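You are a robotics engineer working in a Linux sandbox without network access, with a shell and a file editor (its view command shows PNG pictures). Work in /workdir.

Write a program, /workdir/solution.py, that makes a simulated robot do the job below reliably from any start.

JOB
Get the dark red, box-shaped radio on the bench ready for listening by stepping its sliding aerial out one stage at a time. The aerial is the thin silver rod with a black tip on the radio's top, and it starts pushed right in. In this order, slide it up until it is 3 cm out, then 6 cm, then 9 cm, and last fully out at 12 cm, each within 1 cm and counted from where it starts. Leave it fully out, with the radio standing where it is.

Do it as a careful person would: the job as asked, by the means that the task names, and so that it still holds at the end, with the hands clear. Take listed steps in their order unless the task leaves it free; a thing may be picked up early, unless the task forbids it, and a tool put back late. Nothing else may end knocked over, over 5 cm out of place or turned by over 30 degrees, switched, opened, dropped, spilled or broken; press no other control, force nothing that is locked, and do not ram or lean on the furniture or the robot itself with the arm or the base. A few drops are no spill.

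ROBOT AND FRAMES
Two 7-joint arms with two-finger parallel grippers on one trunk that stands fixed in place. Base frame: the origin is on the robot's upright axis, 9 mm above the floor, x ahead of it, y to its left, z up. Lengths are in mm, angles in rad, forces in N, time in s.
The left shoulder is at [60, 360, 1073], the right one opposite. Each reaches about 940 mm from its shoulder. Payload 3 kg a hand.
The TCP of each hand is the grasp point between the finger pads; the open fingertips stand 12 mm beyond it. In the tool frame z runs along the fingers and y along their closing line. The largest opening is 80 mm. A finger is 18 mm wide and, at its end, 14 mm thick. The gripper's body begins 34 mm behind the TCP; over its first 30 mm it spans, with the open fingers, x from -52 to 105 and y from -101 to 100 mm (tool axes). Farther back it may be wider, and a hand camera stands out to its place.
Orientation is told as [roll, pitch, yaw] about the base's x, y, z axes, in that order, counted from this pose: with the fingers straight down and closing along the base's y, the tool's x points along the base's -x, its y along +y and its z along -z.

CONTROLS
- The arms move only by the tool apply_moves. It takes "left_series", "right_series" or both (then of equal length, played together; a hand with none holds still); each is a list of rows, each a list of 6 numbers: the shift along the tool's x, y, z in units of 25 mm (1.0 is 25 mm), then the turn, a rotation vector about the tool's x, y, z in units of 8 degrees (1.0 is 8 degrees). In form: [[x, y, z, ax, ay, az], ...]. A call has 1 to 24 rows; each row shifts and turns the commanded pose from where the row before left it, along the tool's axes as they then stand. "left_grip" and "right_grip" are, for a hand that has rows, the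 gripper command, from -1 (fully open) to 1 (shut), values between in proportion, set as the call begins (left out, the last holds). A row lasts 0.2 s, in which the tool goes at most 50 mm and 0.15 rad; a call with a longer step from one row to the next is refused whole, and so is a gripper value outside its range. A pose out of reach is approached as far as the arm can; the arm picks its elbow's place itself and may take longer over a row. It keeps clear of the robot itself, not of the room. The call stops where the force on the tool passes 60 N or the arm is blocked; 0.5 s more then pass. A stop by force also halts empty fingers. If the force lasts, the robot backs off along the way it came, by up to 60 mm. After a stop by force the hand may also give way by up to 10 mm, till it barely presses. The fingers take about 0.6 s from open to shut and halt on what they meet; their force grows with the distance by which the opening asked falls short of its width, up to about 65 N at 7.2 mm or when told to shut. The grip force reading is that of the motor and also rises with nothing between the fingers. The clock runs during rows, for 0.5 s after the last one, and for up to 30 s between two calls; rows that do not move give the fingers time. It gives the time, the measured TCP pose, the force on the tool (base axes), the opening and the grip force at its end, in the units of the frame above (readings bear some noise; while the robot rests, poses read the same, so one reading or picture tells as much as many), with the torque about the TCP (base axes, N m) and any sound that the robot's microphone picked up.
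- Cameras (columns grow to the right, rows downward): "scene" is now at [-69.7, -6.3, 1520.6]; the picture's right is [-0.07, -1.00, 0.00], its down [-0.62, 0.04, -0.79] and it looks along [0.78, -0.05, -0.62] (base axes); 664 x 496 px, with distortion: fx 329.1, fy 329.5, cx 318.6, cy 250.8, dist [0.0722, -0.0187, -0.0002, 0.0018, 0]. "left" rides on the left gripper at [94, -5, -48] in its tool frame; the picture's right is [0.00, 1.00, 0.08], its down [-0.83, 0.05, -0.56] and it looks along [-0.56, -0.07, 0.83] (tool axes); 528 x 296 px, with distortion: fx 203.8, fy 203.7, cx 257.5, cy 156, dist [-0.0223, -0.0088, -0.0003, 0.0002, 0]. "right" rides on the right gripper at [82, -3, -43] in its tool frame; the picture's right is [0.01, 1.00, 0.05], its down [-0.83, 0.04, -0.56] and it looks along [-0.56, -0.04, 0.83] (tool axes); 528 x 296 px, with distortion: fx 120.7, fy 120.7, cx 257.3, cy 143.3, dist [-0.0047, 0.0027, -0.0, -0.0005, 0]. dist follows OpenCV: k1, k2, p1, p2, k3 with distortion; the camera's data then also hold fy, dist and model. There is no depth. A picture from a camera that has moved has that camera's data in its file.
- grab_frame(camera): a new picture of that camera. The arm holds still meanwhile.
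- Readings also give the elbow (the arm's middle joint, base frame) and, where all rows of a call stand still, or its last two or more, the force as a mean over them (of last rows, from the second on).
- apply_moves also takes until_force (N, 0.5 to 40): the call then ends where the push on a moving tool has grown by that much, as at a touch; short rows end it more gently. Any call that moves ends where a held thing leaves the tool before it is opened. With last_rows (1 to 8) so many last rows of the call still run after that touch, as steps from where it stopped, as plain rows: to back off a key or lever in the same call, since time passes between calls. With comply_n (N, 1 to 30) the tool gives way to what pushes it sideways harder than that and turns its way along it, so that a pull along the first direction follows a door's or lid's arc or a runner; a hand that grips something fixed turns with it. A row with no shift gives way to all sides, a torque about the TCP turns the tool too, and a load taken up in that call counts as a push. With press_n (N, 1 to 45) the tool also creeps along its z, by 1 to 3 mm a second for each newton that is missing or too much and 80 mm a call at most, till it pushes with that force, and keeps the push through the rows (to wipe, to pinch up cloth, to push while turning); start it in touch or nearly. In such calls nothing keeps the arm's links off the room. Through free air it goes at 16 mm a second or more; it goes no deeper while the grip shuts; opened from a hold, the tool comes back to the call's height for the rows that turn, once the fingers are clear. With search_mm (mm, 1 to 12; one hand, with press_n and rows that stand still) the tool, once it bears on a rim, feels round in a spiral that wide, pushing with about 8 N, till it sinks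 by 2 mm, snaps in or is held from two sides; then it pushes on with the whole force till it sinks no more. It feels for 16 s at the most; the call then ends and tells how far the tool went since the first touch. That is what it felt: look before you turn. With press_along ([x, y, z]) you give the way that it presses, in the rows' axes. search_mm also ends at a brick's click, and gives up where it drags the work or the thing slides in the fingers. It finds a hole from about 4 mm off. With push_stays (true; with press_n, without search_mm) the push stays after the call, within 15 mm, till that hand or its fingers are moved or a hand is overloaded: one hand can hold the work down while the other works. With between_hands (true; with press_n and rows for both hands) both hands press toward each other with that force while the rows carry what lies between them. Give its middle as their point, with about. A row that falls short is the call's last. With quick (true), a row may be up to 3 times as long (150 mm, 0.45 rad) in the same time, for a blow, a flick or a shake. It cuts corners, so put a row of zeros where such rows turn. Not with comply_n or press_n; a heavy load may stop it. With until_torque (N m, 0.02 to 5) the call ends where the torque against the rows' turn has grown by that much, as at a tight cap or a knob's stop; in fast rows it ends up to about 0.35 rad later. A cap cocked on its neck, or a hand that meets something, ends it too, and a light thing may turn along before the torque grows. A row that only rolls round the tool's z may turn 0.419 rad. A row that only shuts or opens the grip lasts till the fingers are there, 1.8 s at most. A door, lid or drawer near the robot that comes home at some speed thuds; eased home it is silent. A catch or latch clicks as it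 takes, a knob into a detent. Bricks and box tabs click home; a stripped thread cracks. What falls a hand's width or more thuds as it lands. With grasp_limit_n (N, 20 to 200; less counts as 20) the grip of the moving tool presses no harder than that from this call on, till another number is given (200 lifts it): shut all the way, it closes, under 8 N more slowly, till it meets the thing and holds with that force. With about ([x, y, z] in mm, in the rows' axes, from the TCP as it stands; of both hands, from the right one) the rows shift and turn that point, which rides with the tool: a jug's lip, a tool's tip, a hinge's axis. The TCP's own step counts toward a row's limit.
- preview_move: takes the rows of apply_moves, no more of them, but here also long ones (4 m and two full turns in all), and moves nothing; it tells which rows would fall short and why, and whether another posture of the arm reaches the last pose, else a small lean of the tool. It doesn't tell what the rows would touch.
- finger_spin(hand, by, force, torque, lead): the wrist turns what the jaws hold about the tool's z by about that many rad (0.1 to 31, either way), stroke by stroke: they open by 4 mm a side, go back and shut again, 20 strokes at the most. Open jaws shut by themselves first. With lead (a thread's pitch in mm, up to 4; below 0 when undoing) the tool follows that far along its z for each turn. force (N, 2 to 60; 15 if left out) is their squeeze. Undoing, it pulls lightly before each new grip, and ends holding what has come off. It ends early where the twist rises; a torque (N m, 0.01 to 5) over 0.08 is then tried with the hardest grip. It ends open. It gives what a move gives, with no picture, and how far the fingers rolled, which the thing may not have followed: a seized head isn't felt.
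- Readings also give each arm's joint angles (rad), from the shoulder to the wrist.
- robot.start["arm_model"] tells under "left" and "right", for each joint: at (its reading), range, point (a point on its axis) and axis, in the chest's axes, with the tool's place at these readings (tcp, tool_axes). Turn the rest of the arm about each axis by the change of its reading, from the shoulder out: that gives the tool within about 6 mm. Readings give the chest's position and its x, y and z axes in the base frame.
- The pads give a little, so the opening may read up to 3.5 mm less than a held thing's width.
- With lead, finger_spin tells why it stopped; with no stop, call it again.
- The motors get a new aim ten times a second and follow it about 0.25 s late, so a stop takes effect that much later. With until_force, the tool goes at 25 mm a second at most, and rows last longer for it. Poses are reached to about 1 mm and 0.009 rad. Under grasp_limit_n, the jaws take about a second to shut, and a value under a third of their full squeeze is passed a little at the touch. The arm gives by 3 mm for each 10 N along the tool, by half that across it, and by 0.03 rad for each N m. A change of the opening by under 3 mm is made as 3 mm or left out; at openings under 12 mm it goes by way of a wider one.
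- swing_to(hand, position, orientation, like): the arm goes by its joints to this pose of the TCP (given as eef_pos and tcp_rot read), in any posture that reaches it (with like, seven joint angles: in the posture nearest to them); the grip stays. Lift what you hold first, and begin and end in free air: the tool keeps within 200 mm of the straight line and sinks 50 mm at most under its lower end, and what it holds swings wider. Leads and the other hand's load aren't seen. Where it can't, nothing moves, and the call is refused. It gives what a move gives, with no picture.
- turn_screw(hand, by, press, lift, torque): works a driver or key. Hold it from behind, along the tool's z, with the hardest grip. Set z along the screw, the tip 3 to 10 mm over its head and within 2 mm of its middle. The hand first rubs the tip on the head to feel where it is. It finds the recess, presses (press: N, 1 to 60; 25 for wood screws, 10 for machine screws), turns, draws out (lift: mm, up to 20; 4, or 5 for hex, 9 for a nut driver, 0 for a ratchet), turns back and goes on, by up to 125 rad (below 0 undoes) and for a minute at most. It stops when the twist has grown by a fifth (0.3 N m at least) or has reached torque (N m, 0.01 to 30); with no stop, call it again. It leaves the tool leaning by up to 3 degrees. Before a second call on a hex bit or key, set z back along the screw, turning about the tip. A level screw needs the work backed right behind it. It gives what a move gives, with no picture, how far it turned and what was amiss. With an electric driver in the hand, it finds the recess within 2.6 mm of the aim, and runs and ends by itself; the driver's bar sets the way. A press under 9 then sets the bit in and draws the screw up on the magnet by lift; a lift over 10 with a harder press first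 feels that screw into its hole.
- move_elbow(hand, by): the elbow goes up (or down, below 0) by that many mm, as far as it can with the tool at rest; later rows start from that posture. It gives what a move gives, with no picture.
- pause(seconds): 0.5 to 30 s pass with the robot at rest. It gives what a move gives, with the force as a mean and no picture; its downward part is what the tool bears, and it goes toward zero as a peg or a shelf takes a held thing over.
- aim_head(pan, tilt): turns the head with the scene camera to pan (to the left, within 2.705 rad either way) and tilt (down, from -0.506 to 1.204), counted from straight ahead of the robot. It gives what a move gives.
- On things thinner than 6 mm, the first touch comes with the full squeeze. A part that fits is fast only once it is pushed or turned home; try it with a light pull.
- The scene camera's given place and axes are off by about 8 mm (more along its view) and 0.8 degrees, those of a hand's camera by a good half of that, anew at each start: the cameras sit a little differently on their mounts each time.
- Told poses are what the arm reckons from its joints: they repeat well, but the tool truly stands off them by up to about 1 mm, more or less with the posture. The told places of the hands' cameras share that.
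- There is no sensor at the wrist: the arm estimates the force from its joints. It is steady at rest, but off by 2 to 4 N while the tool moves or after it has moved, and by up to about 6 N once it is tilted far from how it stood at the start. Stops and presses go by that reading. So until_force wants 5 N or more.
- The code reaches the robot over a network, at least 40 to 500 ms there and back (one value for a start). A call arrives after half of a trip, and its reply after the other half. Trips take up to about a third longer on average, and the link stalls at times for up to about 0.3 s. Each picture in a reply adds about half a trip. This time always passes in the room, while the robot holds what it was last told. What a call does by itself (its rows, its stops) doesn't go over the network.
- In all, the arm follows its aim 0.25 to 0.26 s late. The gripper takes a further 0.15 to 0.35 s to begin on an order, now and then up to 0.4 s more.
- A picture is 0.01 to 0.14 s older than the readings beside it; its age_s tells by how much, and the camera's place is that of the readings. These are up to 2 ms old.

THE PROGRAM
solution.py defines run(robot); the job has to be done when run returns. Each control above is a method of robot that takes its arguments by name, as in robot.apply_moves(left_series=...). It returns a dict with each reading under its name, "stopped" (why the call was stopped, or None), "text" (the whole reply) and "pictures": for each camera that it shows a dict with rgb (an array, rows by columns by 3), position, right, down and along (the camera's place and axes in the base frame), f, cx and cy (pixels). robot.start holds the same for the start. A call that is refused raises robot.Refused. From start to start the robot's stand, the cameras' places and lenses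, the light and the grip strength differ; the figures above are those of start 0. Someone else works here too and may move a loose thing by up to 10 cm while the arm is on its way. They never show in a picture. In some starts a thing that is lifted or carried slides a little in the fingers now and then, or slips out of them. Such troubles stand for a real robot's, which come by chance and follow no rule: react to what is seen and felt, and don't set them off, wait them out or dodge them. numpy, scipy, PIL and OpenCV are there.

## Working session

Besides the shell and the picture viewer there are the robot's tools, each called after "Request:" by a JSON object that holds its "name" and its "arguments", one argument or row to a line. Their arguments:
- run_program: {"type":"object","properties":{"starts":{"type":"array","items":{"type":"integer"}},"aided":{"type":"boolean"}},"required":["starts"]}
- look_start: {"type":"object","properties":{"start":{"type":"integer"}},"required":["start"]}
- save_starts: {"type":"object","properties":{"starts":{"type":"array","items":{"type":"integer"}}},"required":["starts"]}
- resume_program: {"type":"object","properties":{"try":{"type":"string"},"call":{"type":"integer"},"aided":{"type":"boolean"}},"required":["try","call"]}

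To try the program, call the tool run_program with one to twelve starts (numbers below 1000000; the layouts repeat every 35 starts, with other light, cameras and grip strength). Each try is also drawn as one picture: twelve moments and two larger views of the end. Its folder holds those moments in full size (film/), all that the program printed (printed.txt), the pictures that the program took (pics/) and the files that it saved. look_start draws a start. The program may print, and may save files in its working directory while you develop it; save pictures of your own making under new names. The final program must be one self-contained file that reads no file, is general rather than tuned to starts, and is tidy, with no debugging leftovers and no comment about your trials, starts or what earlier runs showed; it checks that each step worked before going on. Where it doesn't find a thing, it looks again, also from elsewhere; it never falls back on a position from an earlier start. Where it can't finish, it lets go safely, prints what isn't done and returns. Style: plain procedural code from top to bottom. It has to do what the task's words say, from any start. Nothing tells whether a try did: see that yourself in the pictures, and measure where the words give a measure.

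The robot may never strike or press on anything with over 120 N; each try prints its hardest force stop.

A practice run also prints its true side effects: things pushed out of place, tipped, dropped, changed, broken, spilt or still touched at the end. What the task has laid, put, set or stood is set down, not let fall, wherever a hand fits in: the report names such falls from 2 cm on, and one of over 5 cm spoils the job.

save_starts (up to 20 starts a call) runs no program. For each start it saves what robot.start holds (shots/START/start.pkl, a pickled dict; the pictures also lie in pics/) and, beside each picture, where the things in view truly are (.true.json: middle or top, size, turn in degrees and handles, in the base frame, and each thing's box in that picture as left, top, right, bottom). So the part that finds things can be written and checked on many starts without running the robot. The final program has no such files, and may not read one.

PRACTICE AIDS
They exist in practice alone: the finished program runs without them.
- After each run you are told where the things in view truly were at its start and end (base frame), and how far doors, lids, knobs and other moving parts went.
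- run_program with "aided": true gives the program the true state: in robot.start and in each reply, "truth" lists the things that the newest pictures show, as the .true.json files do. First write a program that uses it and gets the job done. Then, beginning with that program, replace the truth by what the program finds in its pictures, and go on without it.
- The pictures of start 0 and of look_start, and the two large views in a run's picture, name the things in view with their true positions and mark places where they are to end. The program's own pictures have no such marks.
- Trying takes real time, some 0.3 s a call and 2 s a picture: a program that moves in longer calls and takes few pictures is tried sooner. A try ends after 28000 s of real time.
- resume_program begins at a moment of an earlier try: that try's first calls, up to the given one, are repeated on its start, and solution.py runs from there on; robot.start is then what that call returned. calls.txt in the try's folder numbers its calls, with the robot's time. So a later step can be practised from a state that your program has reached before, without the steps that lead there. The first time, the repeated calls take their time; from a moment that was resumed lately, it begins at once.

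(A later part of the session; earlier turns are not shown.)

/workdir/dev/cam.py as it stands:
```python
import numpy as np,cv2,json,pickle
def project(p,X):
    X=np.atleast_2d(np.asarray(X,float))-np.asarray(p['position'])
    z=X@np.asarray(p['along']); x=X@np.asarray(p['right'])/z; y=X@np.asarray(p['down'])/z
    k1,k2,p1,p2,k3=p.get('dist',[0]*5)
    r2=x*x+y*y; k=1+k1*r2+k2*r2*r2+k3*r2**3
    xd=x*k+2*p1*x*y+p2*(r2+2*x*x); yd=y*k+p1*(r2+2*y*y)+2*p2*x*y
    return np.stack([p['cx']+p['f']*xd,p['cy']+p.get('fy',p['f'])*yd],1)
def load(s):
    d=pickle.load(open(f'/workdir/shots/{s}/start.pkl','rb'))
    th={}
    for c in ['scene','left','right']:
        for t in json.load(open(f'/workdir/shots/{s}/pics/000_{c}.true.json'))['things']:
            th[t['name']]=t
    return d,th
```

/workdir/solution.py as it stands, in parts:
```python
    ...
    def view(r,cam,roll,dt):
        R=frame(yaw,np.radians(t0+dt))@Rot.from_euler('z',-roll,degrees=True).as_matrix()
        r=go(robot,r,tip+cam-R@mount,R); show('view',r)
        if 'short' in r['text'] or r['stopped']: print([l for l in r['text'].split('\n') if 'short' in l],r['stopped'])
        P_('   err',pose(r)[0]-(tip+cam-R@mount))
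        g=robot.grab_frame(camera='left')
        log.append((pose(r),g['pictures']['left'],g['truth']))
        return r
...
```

View /workdir/dev/a.png

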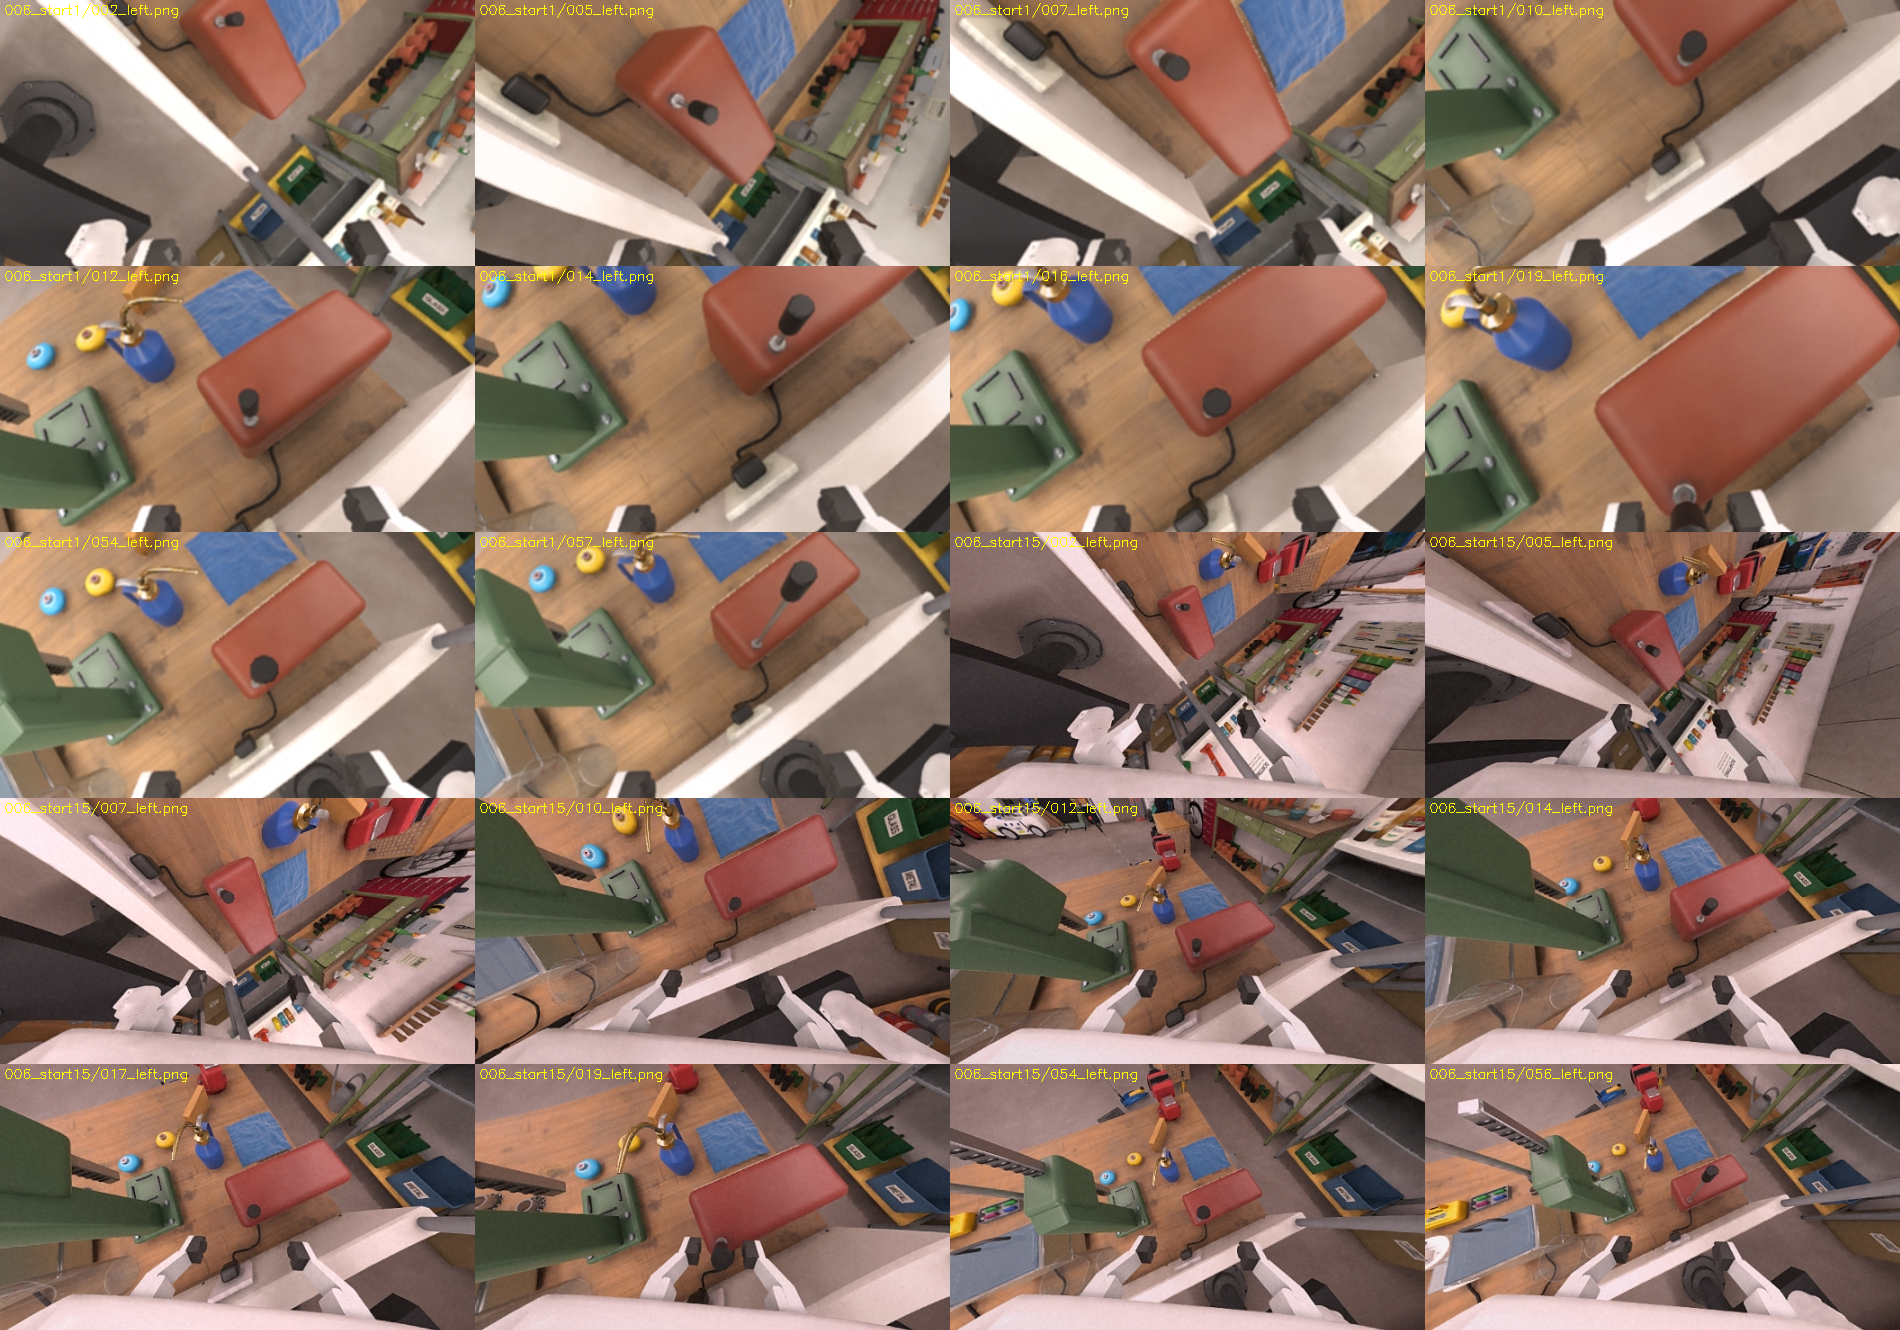

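Request:
{"name": "save_starts", "arguments": {
  "starts": [35,36,37,38,39,40,41,42,43,44,45,46,47,48,49,50,51,52,53,54]
}}

```text
shots/35: start.pkl, pics/000_scene.true.json, pics/000_right.true.json, pics/000_left.true.json
shots/36: start.pkl, pics/000_scene.true.json, pics/000_right.true.json, pics/000_left.true.json
shots/37: start.pkl, pics/000_scene.true.json, pics/000_right.true.json, pics/000_left.true.json
shots/38: start.pkl, pics/000_scene.true.json, pics/000_right.true.json, pics/000_left.true.json
shots/39: start.pkl, pics/000_scene.true.json, pics/000_right.true.json, pics/000_left.true.json
shots/40: start.pkl, pics/000_scene.true.json, pics/000_right.true.json, pics/000_left.true.json
shots/41: start.pkl, pics/000_scene.true.json, pics/000_right.true.json, pics/000_left.true.json
shots/42: start.pkl, pics/000_scene.true.json, pics/000_right.true.json, pics/000_left.true.json
shots/43: start.pkl, pics/000_scene.true.json, pics/000_right.true.json, pics/000_left.true.json
shots/44: start.pkl, pics/000_scene.true.json, pics/000_right.true.json, pics/000_left.true.json
shots/45: start.pkl, pics/000_scene.true.json, pics/000_right.true.json, pics/000_left.true.json
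shots/46: start.pkl, pics/000_scene.true.json, pics/000_right.true.json, pics/000_left.true.json
shots/47: start.pkl, pics/000_scene.true.json, pics/000_right.true.json, pics/000_left.true.json
shots/48: start.pkl, pics/000_scene.true.json, pics/000_right.true.json, pics/000_left.true.json
shots/49: start.pkl, pics/000_scene.true.json, pics/000_right.true.json, pics/000_left.true.json
shots/50: start.pkl, pics/000_scene.true.json, pics/000_right.true.json, pics/000_left.true.json
shots/51: start.pkl, pics/000_scene.true.json, pics/000_right.true.json, pics/000_left.true.json
shots/52: start.pkl, pics/000_scene.true.json, pics/000_right.true.json, pics/000_left.true.json
shots/53: start.pkl, pics/000_scene.true.json, pics/000_right.true.json, pics/000_left.true.json
shots/54: start.pkl, pics/000_scene.true.json, pics/000_right.true.json, pics/000_left.true.json
```

Request:
{"name": "save_starts", "arguments": {
  "starts": [55,56,57,58,59,60,61,62,63,64,65,66,67,68,69,70,71,72,73,74]
}}

```text
shots/55: start.pkl, pics/000_scene.true.json, pics/000_right.true.json, pics/000_left.true.json
shots/56: start.pkl, pics/000_scene.true.json, pics/000_right.true.json, pics/000_left.true.json
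shots/57: start.pkl, pics/000_scene.true.json, pics/000_right.true.json, pics/000_left.true.json
shots/58: start.pkl, pics/000_scene.true.json, pics/000_right.true.json, pics/000_left.true.json
shots/59: start.pkl, pics/000_scene.true.json, pics/000_right.true.json, pics/000_left.true.json
shots/60: start.pkl, pics/000_scene.true.json, pics/000_right.true.json, pics/000_left.true.json
shots/61: start.pkl, pics/000_scene.true.json, pics/000_right.true.json, pics/000_left.true.json
shots/62: start.pkl, pics/000_scene.true.json, pics/000_right.true.json, pics/000_left.true.json
shots/63: start.pkl, pics/000_scene.true.json, pics/000_right.true.json, pics/000_left.true.json
shots/64: start.pkl, pics/000_scene.true.json, pics/000_right.true.json, pics/000_left.true.json
shots/65: start.pkl, pics/000_scene.true.json, pics/000_right.true.json, pics/000_left.true.json
shots/66: start.pkl, pics/000_scene.true.json, pics/000_right.true.json, pics/000_left.true.json
shots/67: start.pkl, pics/000_scene.true.json, pics/000_right.true.json, pics/000_left.true.json
shots/68: start.pkl, pics/000_scene.true.json, pics/000_right.true.json, pics/000_left.true.json
shots/69: start.pkl, pics/000_scene.true.json, pics/000_right.true.json, pics/000_left.true.json
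shots/70: start.pkl, pics/000_scene.true.json, pics/000_right.true.json, pics/000_left.true.json
shots/71: start.pkl, pics/000_scene.true.json, pics/000_right.true.json, pics/000_left.true.json
shots/72: start.pkl, pics/000_scene.true.json, pics/000_right.true.json, pics/000_left.true.json
shots/73: start.pkl, pics/000_scene.true.json, pics/000_right.true.json, pics/000_left.true.json
shots/74: start.pkl, pics/000_scene.true.json, pics/000_right.true.json, pics/000_left.true.json
```

```bash
cd /workdir/dev; cat > col.py <<'E'
from cam import *
np.set_printoptions(precision=2,suppress=True,linewidth=200)
def balanced(p):
    rgb=cv2.GaussianBlur(p['rgb'].astype(np.float32),(0,0),0.7)+4
    flat=rgb[::3,::3].reshape(-1,3)
    gain=np.ones(3,np.float32)
    for lim in (.35,.2,.12):
        f=flat*gain
        grey=(np.ptp(f,axis=1)<lim*f.max(1))&(flat.min(1)>60)&(flat.max(1)<250)
        if grey.sum()>50:
            m=np.median(flat[grey]/flat[grey].mean(1,keepdims=True),axis=0); gain=1/m
    return rgb*gain,gain
def redness(b):
    L=np.log(b); return (L[...,0]-L[...,1])-0.6*np.abs(L[...,1]-L[...,2])
if __name__=='__main__':
    out=[];ims=[]
    for s in range(75):
        d,th=load(s);h=np.array(th['radio aerial']['handles'][0])
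        if s in(35,36,70,71): print(s,h,th['radio aerial']['shut_open'],d['left_eef_pos'],d['pictures']['left']['f'])
        for c,p in d['pictures'].items():
            b,g=balanced(p); row=[]
            for off in ([20,-80,-40],[-22,-70,-62],[250,120,-200]):
                u,v=project(p,h+off)[0].round().astype(int)
                px=np.median(b[v-1:v+2,u-1:u+2].reshape(-1,3),0); L=np.log(px)
                row+= [L[0]-L[1],L[1]-L[2],px[0]]
            out.append(row)
            if s in (2,8,24,15,34,57):
                ims.append(cv2.resize(cv2.applyColorMap(np.clip(redness(b)*255,0,255).astype(np.uint8),cv2.COLORMAP_TURBO),(440,280)))
    out=np.array(out); print(np.percentile(out,[0,3,10,50,90,97,100],axis=0))
    cv2.imwrite('a.png',np.vstack([np.hstack(ims[i:i+3]) for i in range(0,12,3)]))
    print(sorted(load(s)[0]['pictures']['left']['f'] for s in range(75))[::8],{(c,q['model'],q['rgb'].shape) for s in range(75) for c,q in load(s)[0]['pictures'].items()})
E
python3 col.py
```

```text
35 [ 696.   -5. 1025.] [0.0, 115.0] [548.8, 182.6, 1307.9] 144.2
36 [ 750.  -39. 1146.] [0.0, 127.0] [378.8, 156.5, 1444.0] 127.8
70 [ 696.   -5. 1025.] [0.0, 115.0] [457.5, 162.9, 1319.3] 171.8
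71 [ 750.  -39. 1146.] [0.0, 127.0] [383.7, 145.1, 1414.7] 234.0
[[ -0.04  -0.23  52.31   0.37  -0.09  62.76  -0.37  -0.55  38.44]
 [  0.31  -0.02 129.95   0.44   0.01  80.56  -0.27  -0.45  57.16]
 [  0.4    0.03 137.17   0.48   0.05  90.38   0.08   0.07 107.62]
 [  0.49   0.13 159.23   0.58   0.17 117.23   0.14   0.23 142.45]
 [  0.57   0.22 181.49   0.67   0.29 151.4    0.18   0.31 167.13]
 [  0.61   0.26 192.92   0.7    0.35 161.29   0.2    0.33 178.03]
 [  0.65   0.34 214.04   0.8    0.48 179.86   0.25   0.39 190.23]]
[110.3, 125.8, 134.0, 139.3, 144.9, 150.7, 154.8, 163.2, 183.4, 234.0] {('scene', 'radial', (496, 664, 3)), ('right', 'radial', (296, 528, 3)), ('left', 'radial', (296, 528, 3))}
```

View /workdir/dev/a.png

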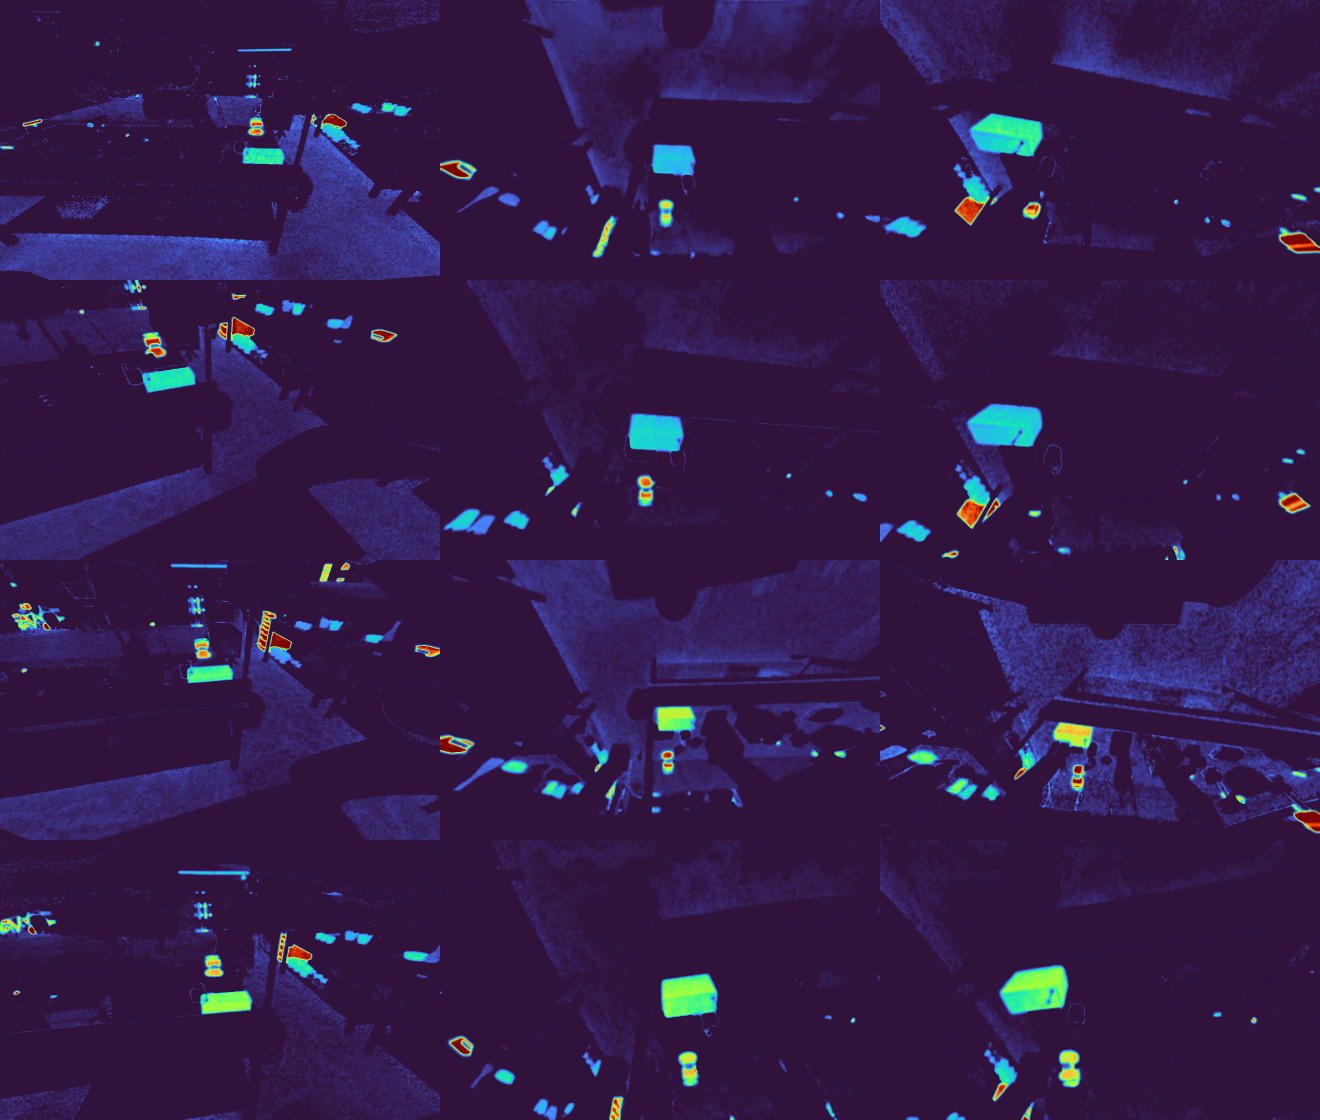

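```bash
cd /workdir; cp solution.py dev/aided.py; cat > dev/vision.py <<'E'
import itertools

import cv2
import numpy as np
from scipy.optimize import least_squares
from scipy.spatial.transform import Rotation

UP = np.array([0.0, 0.0, 1.0])
TIP_RADIUS, TIP_LENGTH = 7.5, 22.0
RADIO_SIZE = 180.0
PATCH_MM = 0.5


def unit(v):
    return v / np.linalg.norm(v, axis=-1, keepdims=True)


def camera_axes(pic):
    return np.column_stack([pic["right"], pic["down"], pic["along"]])


def project(pic, points):
    """Pixel places of base-frame points."""
    local = (points - pic["position"]) @ camera_axes(pic)
    depth = np.maximum(local[..., 2], 1e-3)
    x, y = local[..., 0] / depth, local[..., 1] / depth
    k1, k2, p1, p2, k3 = pic.get("dist", np.zeros(5))
    r2 = np.minimum(x * x + y * y, 4.0)
    gain = 1 + r2 * (k1 + r2 * (k2 + r2 * k3))
    u = x * gain + 2 * p1 * x * y + p2 * (r2 + 2 * x * x)
    v = y * gain + 2 * p2 * x * y + p1 * (r2 + 2 * y * y)
    return np.stack([pic["cx"] + pic["f"] * u, pic["cy"] + pic.get("fy", pic["f"]) * v], axis=-1)


def sight_lines(pic, pixels):
    """Base-frame directions in which the camera sees these pixels."""
    lens = np.array([[pic["f"], 0, pic["cx"]], [0, pic.get("fy", pic["f"]), pic["cy"]], [0, 0, 1]])
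    dist = np.asarray(pic.get("dist", np.zeros(5)), float)
    flat = cv2.undistortPoints(np.asarray(pixels, float).reshape(-1, 1, 2), lens, dist)[:, 0]
    return unit(np.column_stack([flat, np.ones(len(flat))]) @ camera_axes(pic).T)


def across(pic, direction):
    """Two unit vectors square to a line of sight, as the rows of a matrix."""
    right = unit(np.cross(pic["down"], direction))
    return np.array([right, np.cross(direction, right)])


def crossing(lines):
    """The point nearest to some (origin, direction) lines, and its largest distance from them."""
    planes = [np.eye(3) - np.outer(d, d) for _, d in lines]
    point = np.linalg.lstsq(sum(planes), sum(p @ o for p, (o, _) in zip(planes, lines)), rcond=None)[0]
    return point, max(np.linalg.norm(p @ (point - o)) for p, (o, _) in zip(planes, lines))


def outline(pic, directions):
    """Direction of the middle of the convex shape around some lines of sight, and its solid angle."""
    mean = unit(directions.mean(axis=0))
    sides = across(pic, mean)
    flat = 1000 * (directions @ sides.T) / (directions @ mean)[:, None]
    m = cv2.moments(cv2.convexHull(flat.astype(np.float32)))
    area = max(m["m00"], 1e-9)
    return unit(mean + np.array([m["m10"], m["m01"]]) / (1000 * area) @ sides), area / 1e6


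def balanced(pic):
    """The picture without its colour cast, judged from its grey and white parts."""
    rgb = cv2.GaussianBlur(pic["rgb"].astype(np.float32), (0, 0), 0.7) + 4
    sample = rgb[::3, ::3].reshape(-1, 3)
    gain = np.ones(3, np.float32)
    for spread in (0.35, 0.2, 0.12):
        even = np.ptp(sample * gain, axis=1) < spread * (sample * gain).max(axis=1)
        grey = sample[even & (sample.min(axis=1) > 60) & (sample.max(axis=1) < 250)]
        if len(grey) > 50:
            gain = 1 / np.median(grey / grey.mean(axis=1, keepdims=True), axis=0)
    return rgb * gain


def redness(rgb):
    """High for red, near zero for grey and for wood, whatever the brightness."""
    r, g, b = np.moveaxis(np.log(np.maximum(rgb, 4)), -1, 0)
    return r - g - 0.6 * np.abs(g - b)


def red_shapes(pic):
    """(direction, angular size) of each compact red shape in a picture."""
    red = redness(balanced(pic))
    shapes = []
    for level in (0.15, 0.24, 0.34):
        mask = cv2.morphologyEx((red > level).astype(np.uint8), cv2.MORPH_OPEN, np.ones((3, 3), np.uint8))
        for contour in cv2.findContours(mask, cv2.RETR_EXTERNAL, cv2.CHAIN_APPROX_NONE)[0]:
            area = cv2.contourArea(contour)
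            if area > 200 and area > 0.8 * cv2.contourArea(cv2.convexHull(contour)):
                direction, solid_angle = outline(pic, sight_lines(pic, contour))
                shapes.append((direction, np.sqrt(solid_angle)))
    return shapes


def radio_likeness(pic, shapes, point):
    """How well, from 0 to 1, one of a picture's red shapes fits a radio at this point."""
    distance = np.linalg.norm(point - pic["position"])
    best = 0.0
    for direction, size in shapes:
        miss = np.linalg.norm(pic["position"] + distance * direction - point)
        best = max(best, np.exp(-(miss / 60) ** 2 - (np.log(size * distance / RADIO_SIZE) / 0.4) ** 2))
    return best


def radio_in(pictures, shoulder):
    """Middle of the radio-sized red thing within reach that at least two pictures show, or None."""
    views = [(pic, red_shapes(pic)) for pic in pictures]
    best, best_score = None, 1.2
    for (pic_a, shapes_a), (pic_b, shapes_b) in itertools.combinations(views, 2):
        for (a, _), (b, _) in itertools.product(shapes_a, shapes_b):
            point, miss = crossing([(pic_a["position"], a), (pic_b["position"], b)])
            if miss < 30 and point[0] > 300 and np.linalg.norm(point - shoulder) < 1200:
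                score = sum(radio_likeness(pic, shapes, point) for pic, shapes in views)
                if score > best_score:
                    best, best_score = point, score
    return best, best_score


def tip_outline(pic, centre):
    """Direction and solid angle under which the camera would see an upright tip at this place."""
    angles = np.linspace(0, 2 * np.pi, 16, endpoint=False)
    rim = TIP_RADIUS * np.column_stack([np.cos(angles), np.sin(angles), np.zeros(16)])
    corners = centre + np.vstack([rim + UP * TIP_LENGTH / 2, rim - UP * TIP_LENGTH / 2])
    return outline(pic, unit(corners - pic["position"]))


def patch(pic, centre, sides, half):
    """The picture laid onto a square in space: its colours, its points, and which of them are in view."""
    steps = np.arange(-half, half + PATCH_MM, PATCH_MM)
    points = centre + np.stack(np.meshgrid(steps, steps), axis=-1) @ sides
    pixels = project(pic, points).astype(np.float32)
    seen = ((pixels >= 1) & (pixels <= np.array(pic["rgb"].shape[1::-1]) - 2)).all(axis=-1)
    return cv2.remap(balanced(pic), pixels, None, cv2.INTER_LINEAR, borderMode=cv2.BORDER_REPLICATE), points, seen


def ring(inner, outer):
    """An averaging kernel between two radii, for a patch."""
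    steps = np.arange(-outer, outer + PATCH_MM, PATCH_MM)
    radius = np.hypot(*np.meshgrid(steps, steps))
    kernel = ((radius >= inner) & (radius <= outer)).astype(np.float32)
    return kernel / kernel.sum()


def tip_in(pic, guess, leeway, dbg=None):
    """Direction of the black, tip-sized spot on red within leeway of the guess, or None."""
    sides = across(pic, unit(guess - pic["position"]))
    rgb, points, seen = patch(pic, guess, sides, leeway + 25)
    bright, chroma = rgb[..., 0], rgb[..., 0] - rgb[..., 1]
    red = ((redness(rgb) > 0.16) & (chroma > 20) & seen).astype(np.float32)
    core, around = ring(0, 4.5), ring(12, 16)
    red_share = cv2.filter2D(red, -1, around)
    bright_in, chroma_in = (cv2.filter2D(m, -1, core) for m in (bright, chroma))
    bright_out, chroma_out = (cv2.filter2D(m * red, -1, around) / (red_share + 1e-3) + 1 for m in (bright, chroma))
    score = np.clip(1 - bright_in / bright_out, 0, 0.5) * np.clip(1 - chroma_in / chroma_out, 0, 0.7) * red_share
    score[~seen | (np.linalg.norm(points - guess, axis=-1) > leeway)] = 0
    for _ in range(4):
        spot = np.unravel_index(np.argmax(score), score.shape)
        if score[spot] < 0.1:
            break
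        dark = (bright < (bright_in[spot] + bright_out[spot]) / 2).astype(np.uint8)
        labels = cv2.connectedComponents(cv2.morphologyEx(dark, cv2.MORPH_OPEN, (core > 0).astype(np.uint8)))[1]
        blob = labels == labels[spot]
        if labels[spot] and seen[blob].all() and red_share[spot] > 0.45:
            direction, solid_angle = outline(pic, unit(points[blob] - pic["position"]))
            ratio = solid_angle / tip_outline(pic, points[spot])[1]
            if dbg is not None: dbg.append((score[spot], red_share[spot], ratio, rgb, blob))
            if 0.5 < ratio < 1.8:
                return direction
        score[np.linalg.norm(points - points[spot], axis=-1) < 15] = 0
    return None


def corrected(pic, error):
    """The picture with its camera's pose corrected by a shift and a turn in the camera's own axes."""
    axes = camera_axes(pic)
    right, down, along = (axes @ Rotation.from_rotvec(error[3:]).as_matrix()).T
    return dict(pic, position=pic["position"] + axes @ error[:3], right=right, down=down, along=along)


def misses(sightings, tip, error):
    """By how many mm each sighting passes the tip."""
    gaps = []
    for pic, direction in sightings:
        true = corrected(pic, error)
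        seen = camera_axes(true) @ np.linalg.solve(camera_axes(pic), direction)
        gaps.append((seen - tip_outline(true, tip)[0]) * np.linalg.norm(tip - true["position"]))
    return np.array(gaps)


MOUNT_PLAY = np.array([4.0, 4.0, 6.0, 0.007, 0.007, 0.007])


def fit_tip(sightings, play):
    """The tip's place, the camera's mounting error (about play at most) and the worst miss."""
    first = crossing([(pic["position"], direction) for pic, direction in sightings])[0]

    def residuals(x):
        return np.concatenate([misses(sightings, first + x[:3] - 100, (x[3:] - 100) * play).ravel() / 0.4, x[3:] - 100])

    x = least_squares(residuals, np.full(9, 100.0), diff_step=1e-4).x - 100
    tip, error = first + x[:3], x[3:] * play
    return tip, error, np.linalg.norm(misses(sightings, tip, error), axis=1).max()
E
cd dev; cat > t1.py <<'E'
from cam import load
from vision import *
import time,pickle
np.set_printoptions(precision=2,suppress=True,linewidth=200)
o=[];t=time.time()
for s in range(75):
    d,th=load(s);h=np.array(th['radio aerial']['handles'][0])
    c,sc=radio_in(list(d['pictures'].values()),np.array([60,360,1073.]))
    if c is None: print(s,'none');continue
    o.append([*(c-h),sc])
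print(np.percentile(o,[0,5,50,95,100],axis=0),(time.time()-t)/75)
ims=[]
for s in (0,4,15,26,1,8):
    log=pickle.load(open(f'../runs/006_start{s}/log.pkl','rb'))
    S=[];T=[];info=[]
    for i,(pose,pic,truth) in enumerate(log):
        tip=np.array([t for t in truth if t['name']=='radio aerial'][0]['handles'][0]);T.append(tip)
        dbg=[];t=time.time()
        d=tip_in(pic,tip+(i==0)*np.array([20,-80,-20]),200 if i==0 else 20,dbg)
        info.append(np.array(dbg[-1][:3]) if dbg else None)
        S.append((pic,d))
        if dbg:
            rgb,blob=dbg[-1][3:];im=np.clip(rgb,0,255).astype(np.uint8)[:,:,::-1].copy()
            cv2.drawContours(im,cv2.findContours(blob.astype(np.uint8),0,1)[0],-1,(0,255,0),1 if i else 4); ims.append(cv2.resize(im,(180,180),interpolation=cv2.INTER_AREA))
        else: ims.append(np.zeros((180,180,3),np.uint8))
    print(s,*info)
    for idx in ([1,2,3,4,5,6],[1,3,4,5,6],[1,2,4,5,6]):
        tip,err,m=fit_tip([S[i] for i in idx if S[i][1] is not None],MOUNT_PLAY)
        print('  ',idx,tip-T[1],err[:3],np.degrees(err[3:]),round(m,2))
    for idx in ([5,6],[7,8]):
        SS=[]
        for i in idx:
            p=corrected(S[i][0],err);SS.append((p,tip_in(p,T[i],20)))
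        tip,e,m=fit_tip(SS,0*MOUNT_PLAY); print('   two',tip-T[idx[0]],round(m,2),'raw',fit_tip([S[i] for i in idx],0*MOUNT_PLAY)[0]-T[idx[0]])
cv2.imwrite('a.png',np.vstack([np.hstack(ims[i:i+9]) for i in range(0,len(ims),9)]))
E
python3 t1.py
```

```text
[[ -22.27 -112.54 -130.55    2.37]
 [  -6.62 -104.37 -124.51    2.45]
 [  25.75  -92.72 -100.15    2.73]
 [  43.62  -78.63  -73.94    2.9 ]
 [  52.78  -73.57  -59.59    2.94]] 0.12460346539815267
0 [0.31 0.89 1.42] [0.33 0.94 1.  ] [0.35 1.   1.04] None [0.31 0.88 1.06] [0.31 0.89 1.04] [0.35 1.   1.11] [0.35 1.   1.1 ] [0.3  0.85 1.04]
   [1, 2, 3, 4, 5, 6] [ 0.03 -0.68 -1.88] [ 3.53 -1.15  9.7 ] [ 0.11 -0.12  0.46] 0.37
   [1, 3, 4, 5, 6] [ 0.14 -0.71 -2.05] [ 3.49 -1.25  9.9 ] [ 0.11 -0.1   0.44] 0.37
   [1, 2, 4, 5, 6] [ 0.03 -0.68 -1.88] [ 3.53 -1.15  9.7 ] [ 0.11 -0.12  0.46] 0.37
   two [ 0.11 -0.59 -1.52] 0.26 raw [1.18 2.1  8.18]
   two [ 0.5  -0.03 -0.48] 0.06 raw [1.48 2.79 9.39]
4 [0.31 0.9  1.24] [0.34 0.96 0.9 ] [0.34 0.98 0.92] [0.35 1.   0.99] [0.31 0.88 1.03] [0.33 0.94 0.99] [0.35 1.   1.01] [0.35 1.   0.92] [0.33 0.93 0.96]
   [1, 2, 3, 4, 5, 6] [ 1.41  0.75 -2.01] [  3.63   1.1  -10.36] [-0.01  0.09  0.09] 0.42
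   [1, 3, 4, 5, 6] [ 1.16  1.18 -1.7 ] [  3.47   1.66 -10.31] [0.06 0.09 0.13] 0.4
   [1, 2, 4, 5, 6] [ 2.37 -0.03 -2.97] [ 3.86  0.12 -8.76] [-0.12  0.05  0.17] 0.28
   two [ 2.35  0.01 -2.84] 0.03 raw [  7.38   1.01 -10.94]
   two [ 2.31 -0.94 -4.14] 0.14 raw [  7.39   0.   -12.75]
15 [0.31 0.88 1.48] [0.33 0.94 1.  ] [0.34 0.97 1.04] [0.35 1.   1.11] [0.31 0.88 1.16] [0.33 0.93 1.08] [0.35 1.   1.12] [0.35 1.   1.06] [0.33 0.94 1.07]
   [1, 2, 3, 4, 5, 6] [ 0.98 -0.62 -2.89] [ 1.34 -0.1  -2.34] [-0.2   0.24  0.33] 0.77
   [1, 3, 4, 5, 6] [ 0.36  0.5  -2.1 ] [ 0.67  1.31 -2.1 ] [0.03 0.29 0.39] 0.55
   [1, 2, 4, 5, 6] [ 1.69 -1.22 -3.75] [ 1.75 -0.84 -1.09] [-0.29  0.2   0.38] 0.75
   two [ 1.59 -1.27 -3.46] 0.48 raw [ 2.96  0.68 -4.12]
   two [ 0.66 -1.2  -3.02] 0.04 raw [ 2.07  0.68 -3.48]
26 [0.31 0.9  1.32] [0.33 0.95 0.92] [0.35 0.99 0.98] [0.35 1.   1.04] [0.31 0.88 0.99] [0.33 0.94 0.99] [0.35 1.   1.05] [0.35 0.99 1.02] [0.33 0.94 0.98]
   [1, 2, 3, 4, 5, 6] [ 0.21  0.6  -2.09] [-0.38 -2.    3.91] [-0.25  0.17 -0.39] 0.89
   [1, 3, 4, 5, 6] [-0.85  1.99 -0.85] [-0.69 -0.03  4.09] [ 0.04  0.13 -0.29] 0.31
   [1, 2, 4, 5, 6] [ 0.89 -0.02 -3.01] [-0.04 -2.84  5.15] [-0.35  0.13 -0.36] 0.83
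   two [ 0.65  0.06 -2.22] 0.02 raw [-1.95  1.75  2.53]
   two [ 0.92 -0.36 -3.82] 0.07 raw [-1.62  1.34  1.  ]
1 [0.3  0.85 1.57] [0.32 0.9  1.1 ] [0.31 0.9  1.15] [0.35 1.   1.16] [0.3  0.87 1.17] [0.31 0.9  1.17] [0.35 1.   1.19] [0.34 0.97 1.16] [0.31 0.88 1.17]
   [1, 2, 3, 4, 5, 6] [ 0.95 -0.98 -1.3 ] [-0.87 -0.59  2.33] [-0.11 -0.03  0.23] 0.24
   [1, 3, 4, 5, 6] [ 0.99 -0.84 -1.31] [-1.03 -0.45  2.5 ] [-0.07 -0.01  0.22] 0.23
   [1, 2, 4, 5, 6] [ 0.72 -0.78 -0.94] [-0.98 -0.28  1.87] [-0.07 -0.02  0.21] 0.2
   two [ 0.72 -0.7  -0.68] 0.12 raw [-0.05 -1.41  1.23]
   two [ 0.25 -0.69 -0.85] 0.06 raw [-0.44 -1.42  0.96]
8 [0.31 0.88 1.33] [0.34 0.96 0.9 ] [0.35 1.   0.97] [0.35 1.   0.99] [0.31 0.89 0.92] [0.33 0.94 0.96] [0.35 1.   0.99] [0.35 1.   0.91] [0.32 0.92 0.94]
   [1, 2, 3, 4, 5, 6] [-0.33  0.14 -0.45] [ 2.52  3.74 -0.42] [-0.4   0.16 -0.1 ] 0.4
   [1, 3, 4, 5, 6] [-0.67  0.74  0.04] [ 2.26  4.54 -0.1 ] [-0.24  0.16 -0.07] 0.32
   [1, 2, 4, 5, 6] [-0.45  0.12 -0.41] [ 2.5   3.88 -0.49] [-0.38  0.18 -0.21] 0.4
   two [-0.6   0.15 -0.31] 0.04 raw [ 4.73 -0.26  0.23]
   two [ 0.08  0.35 -0.51] 0.15 raw [ 5.53 -0.22 -0.34]
```

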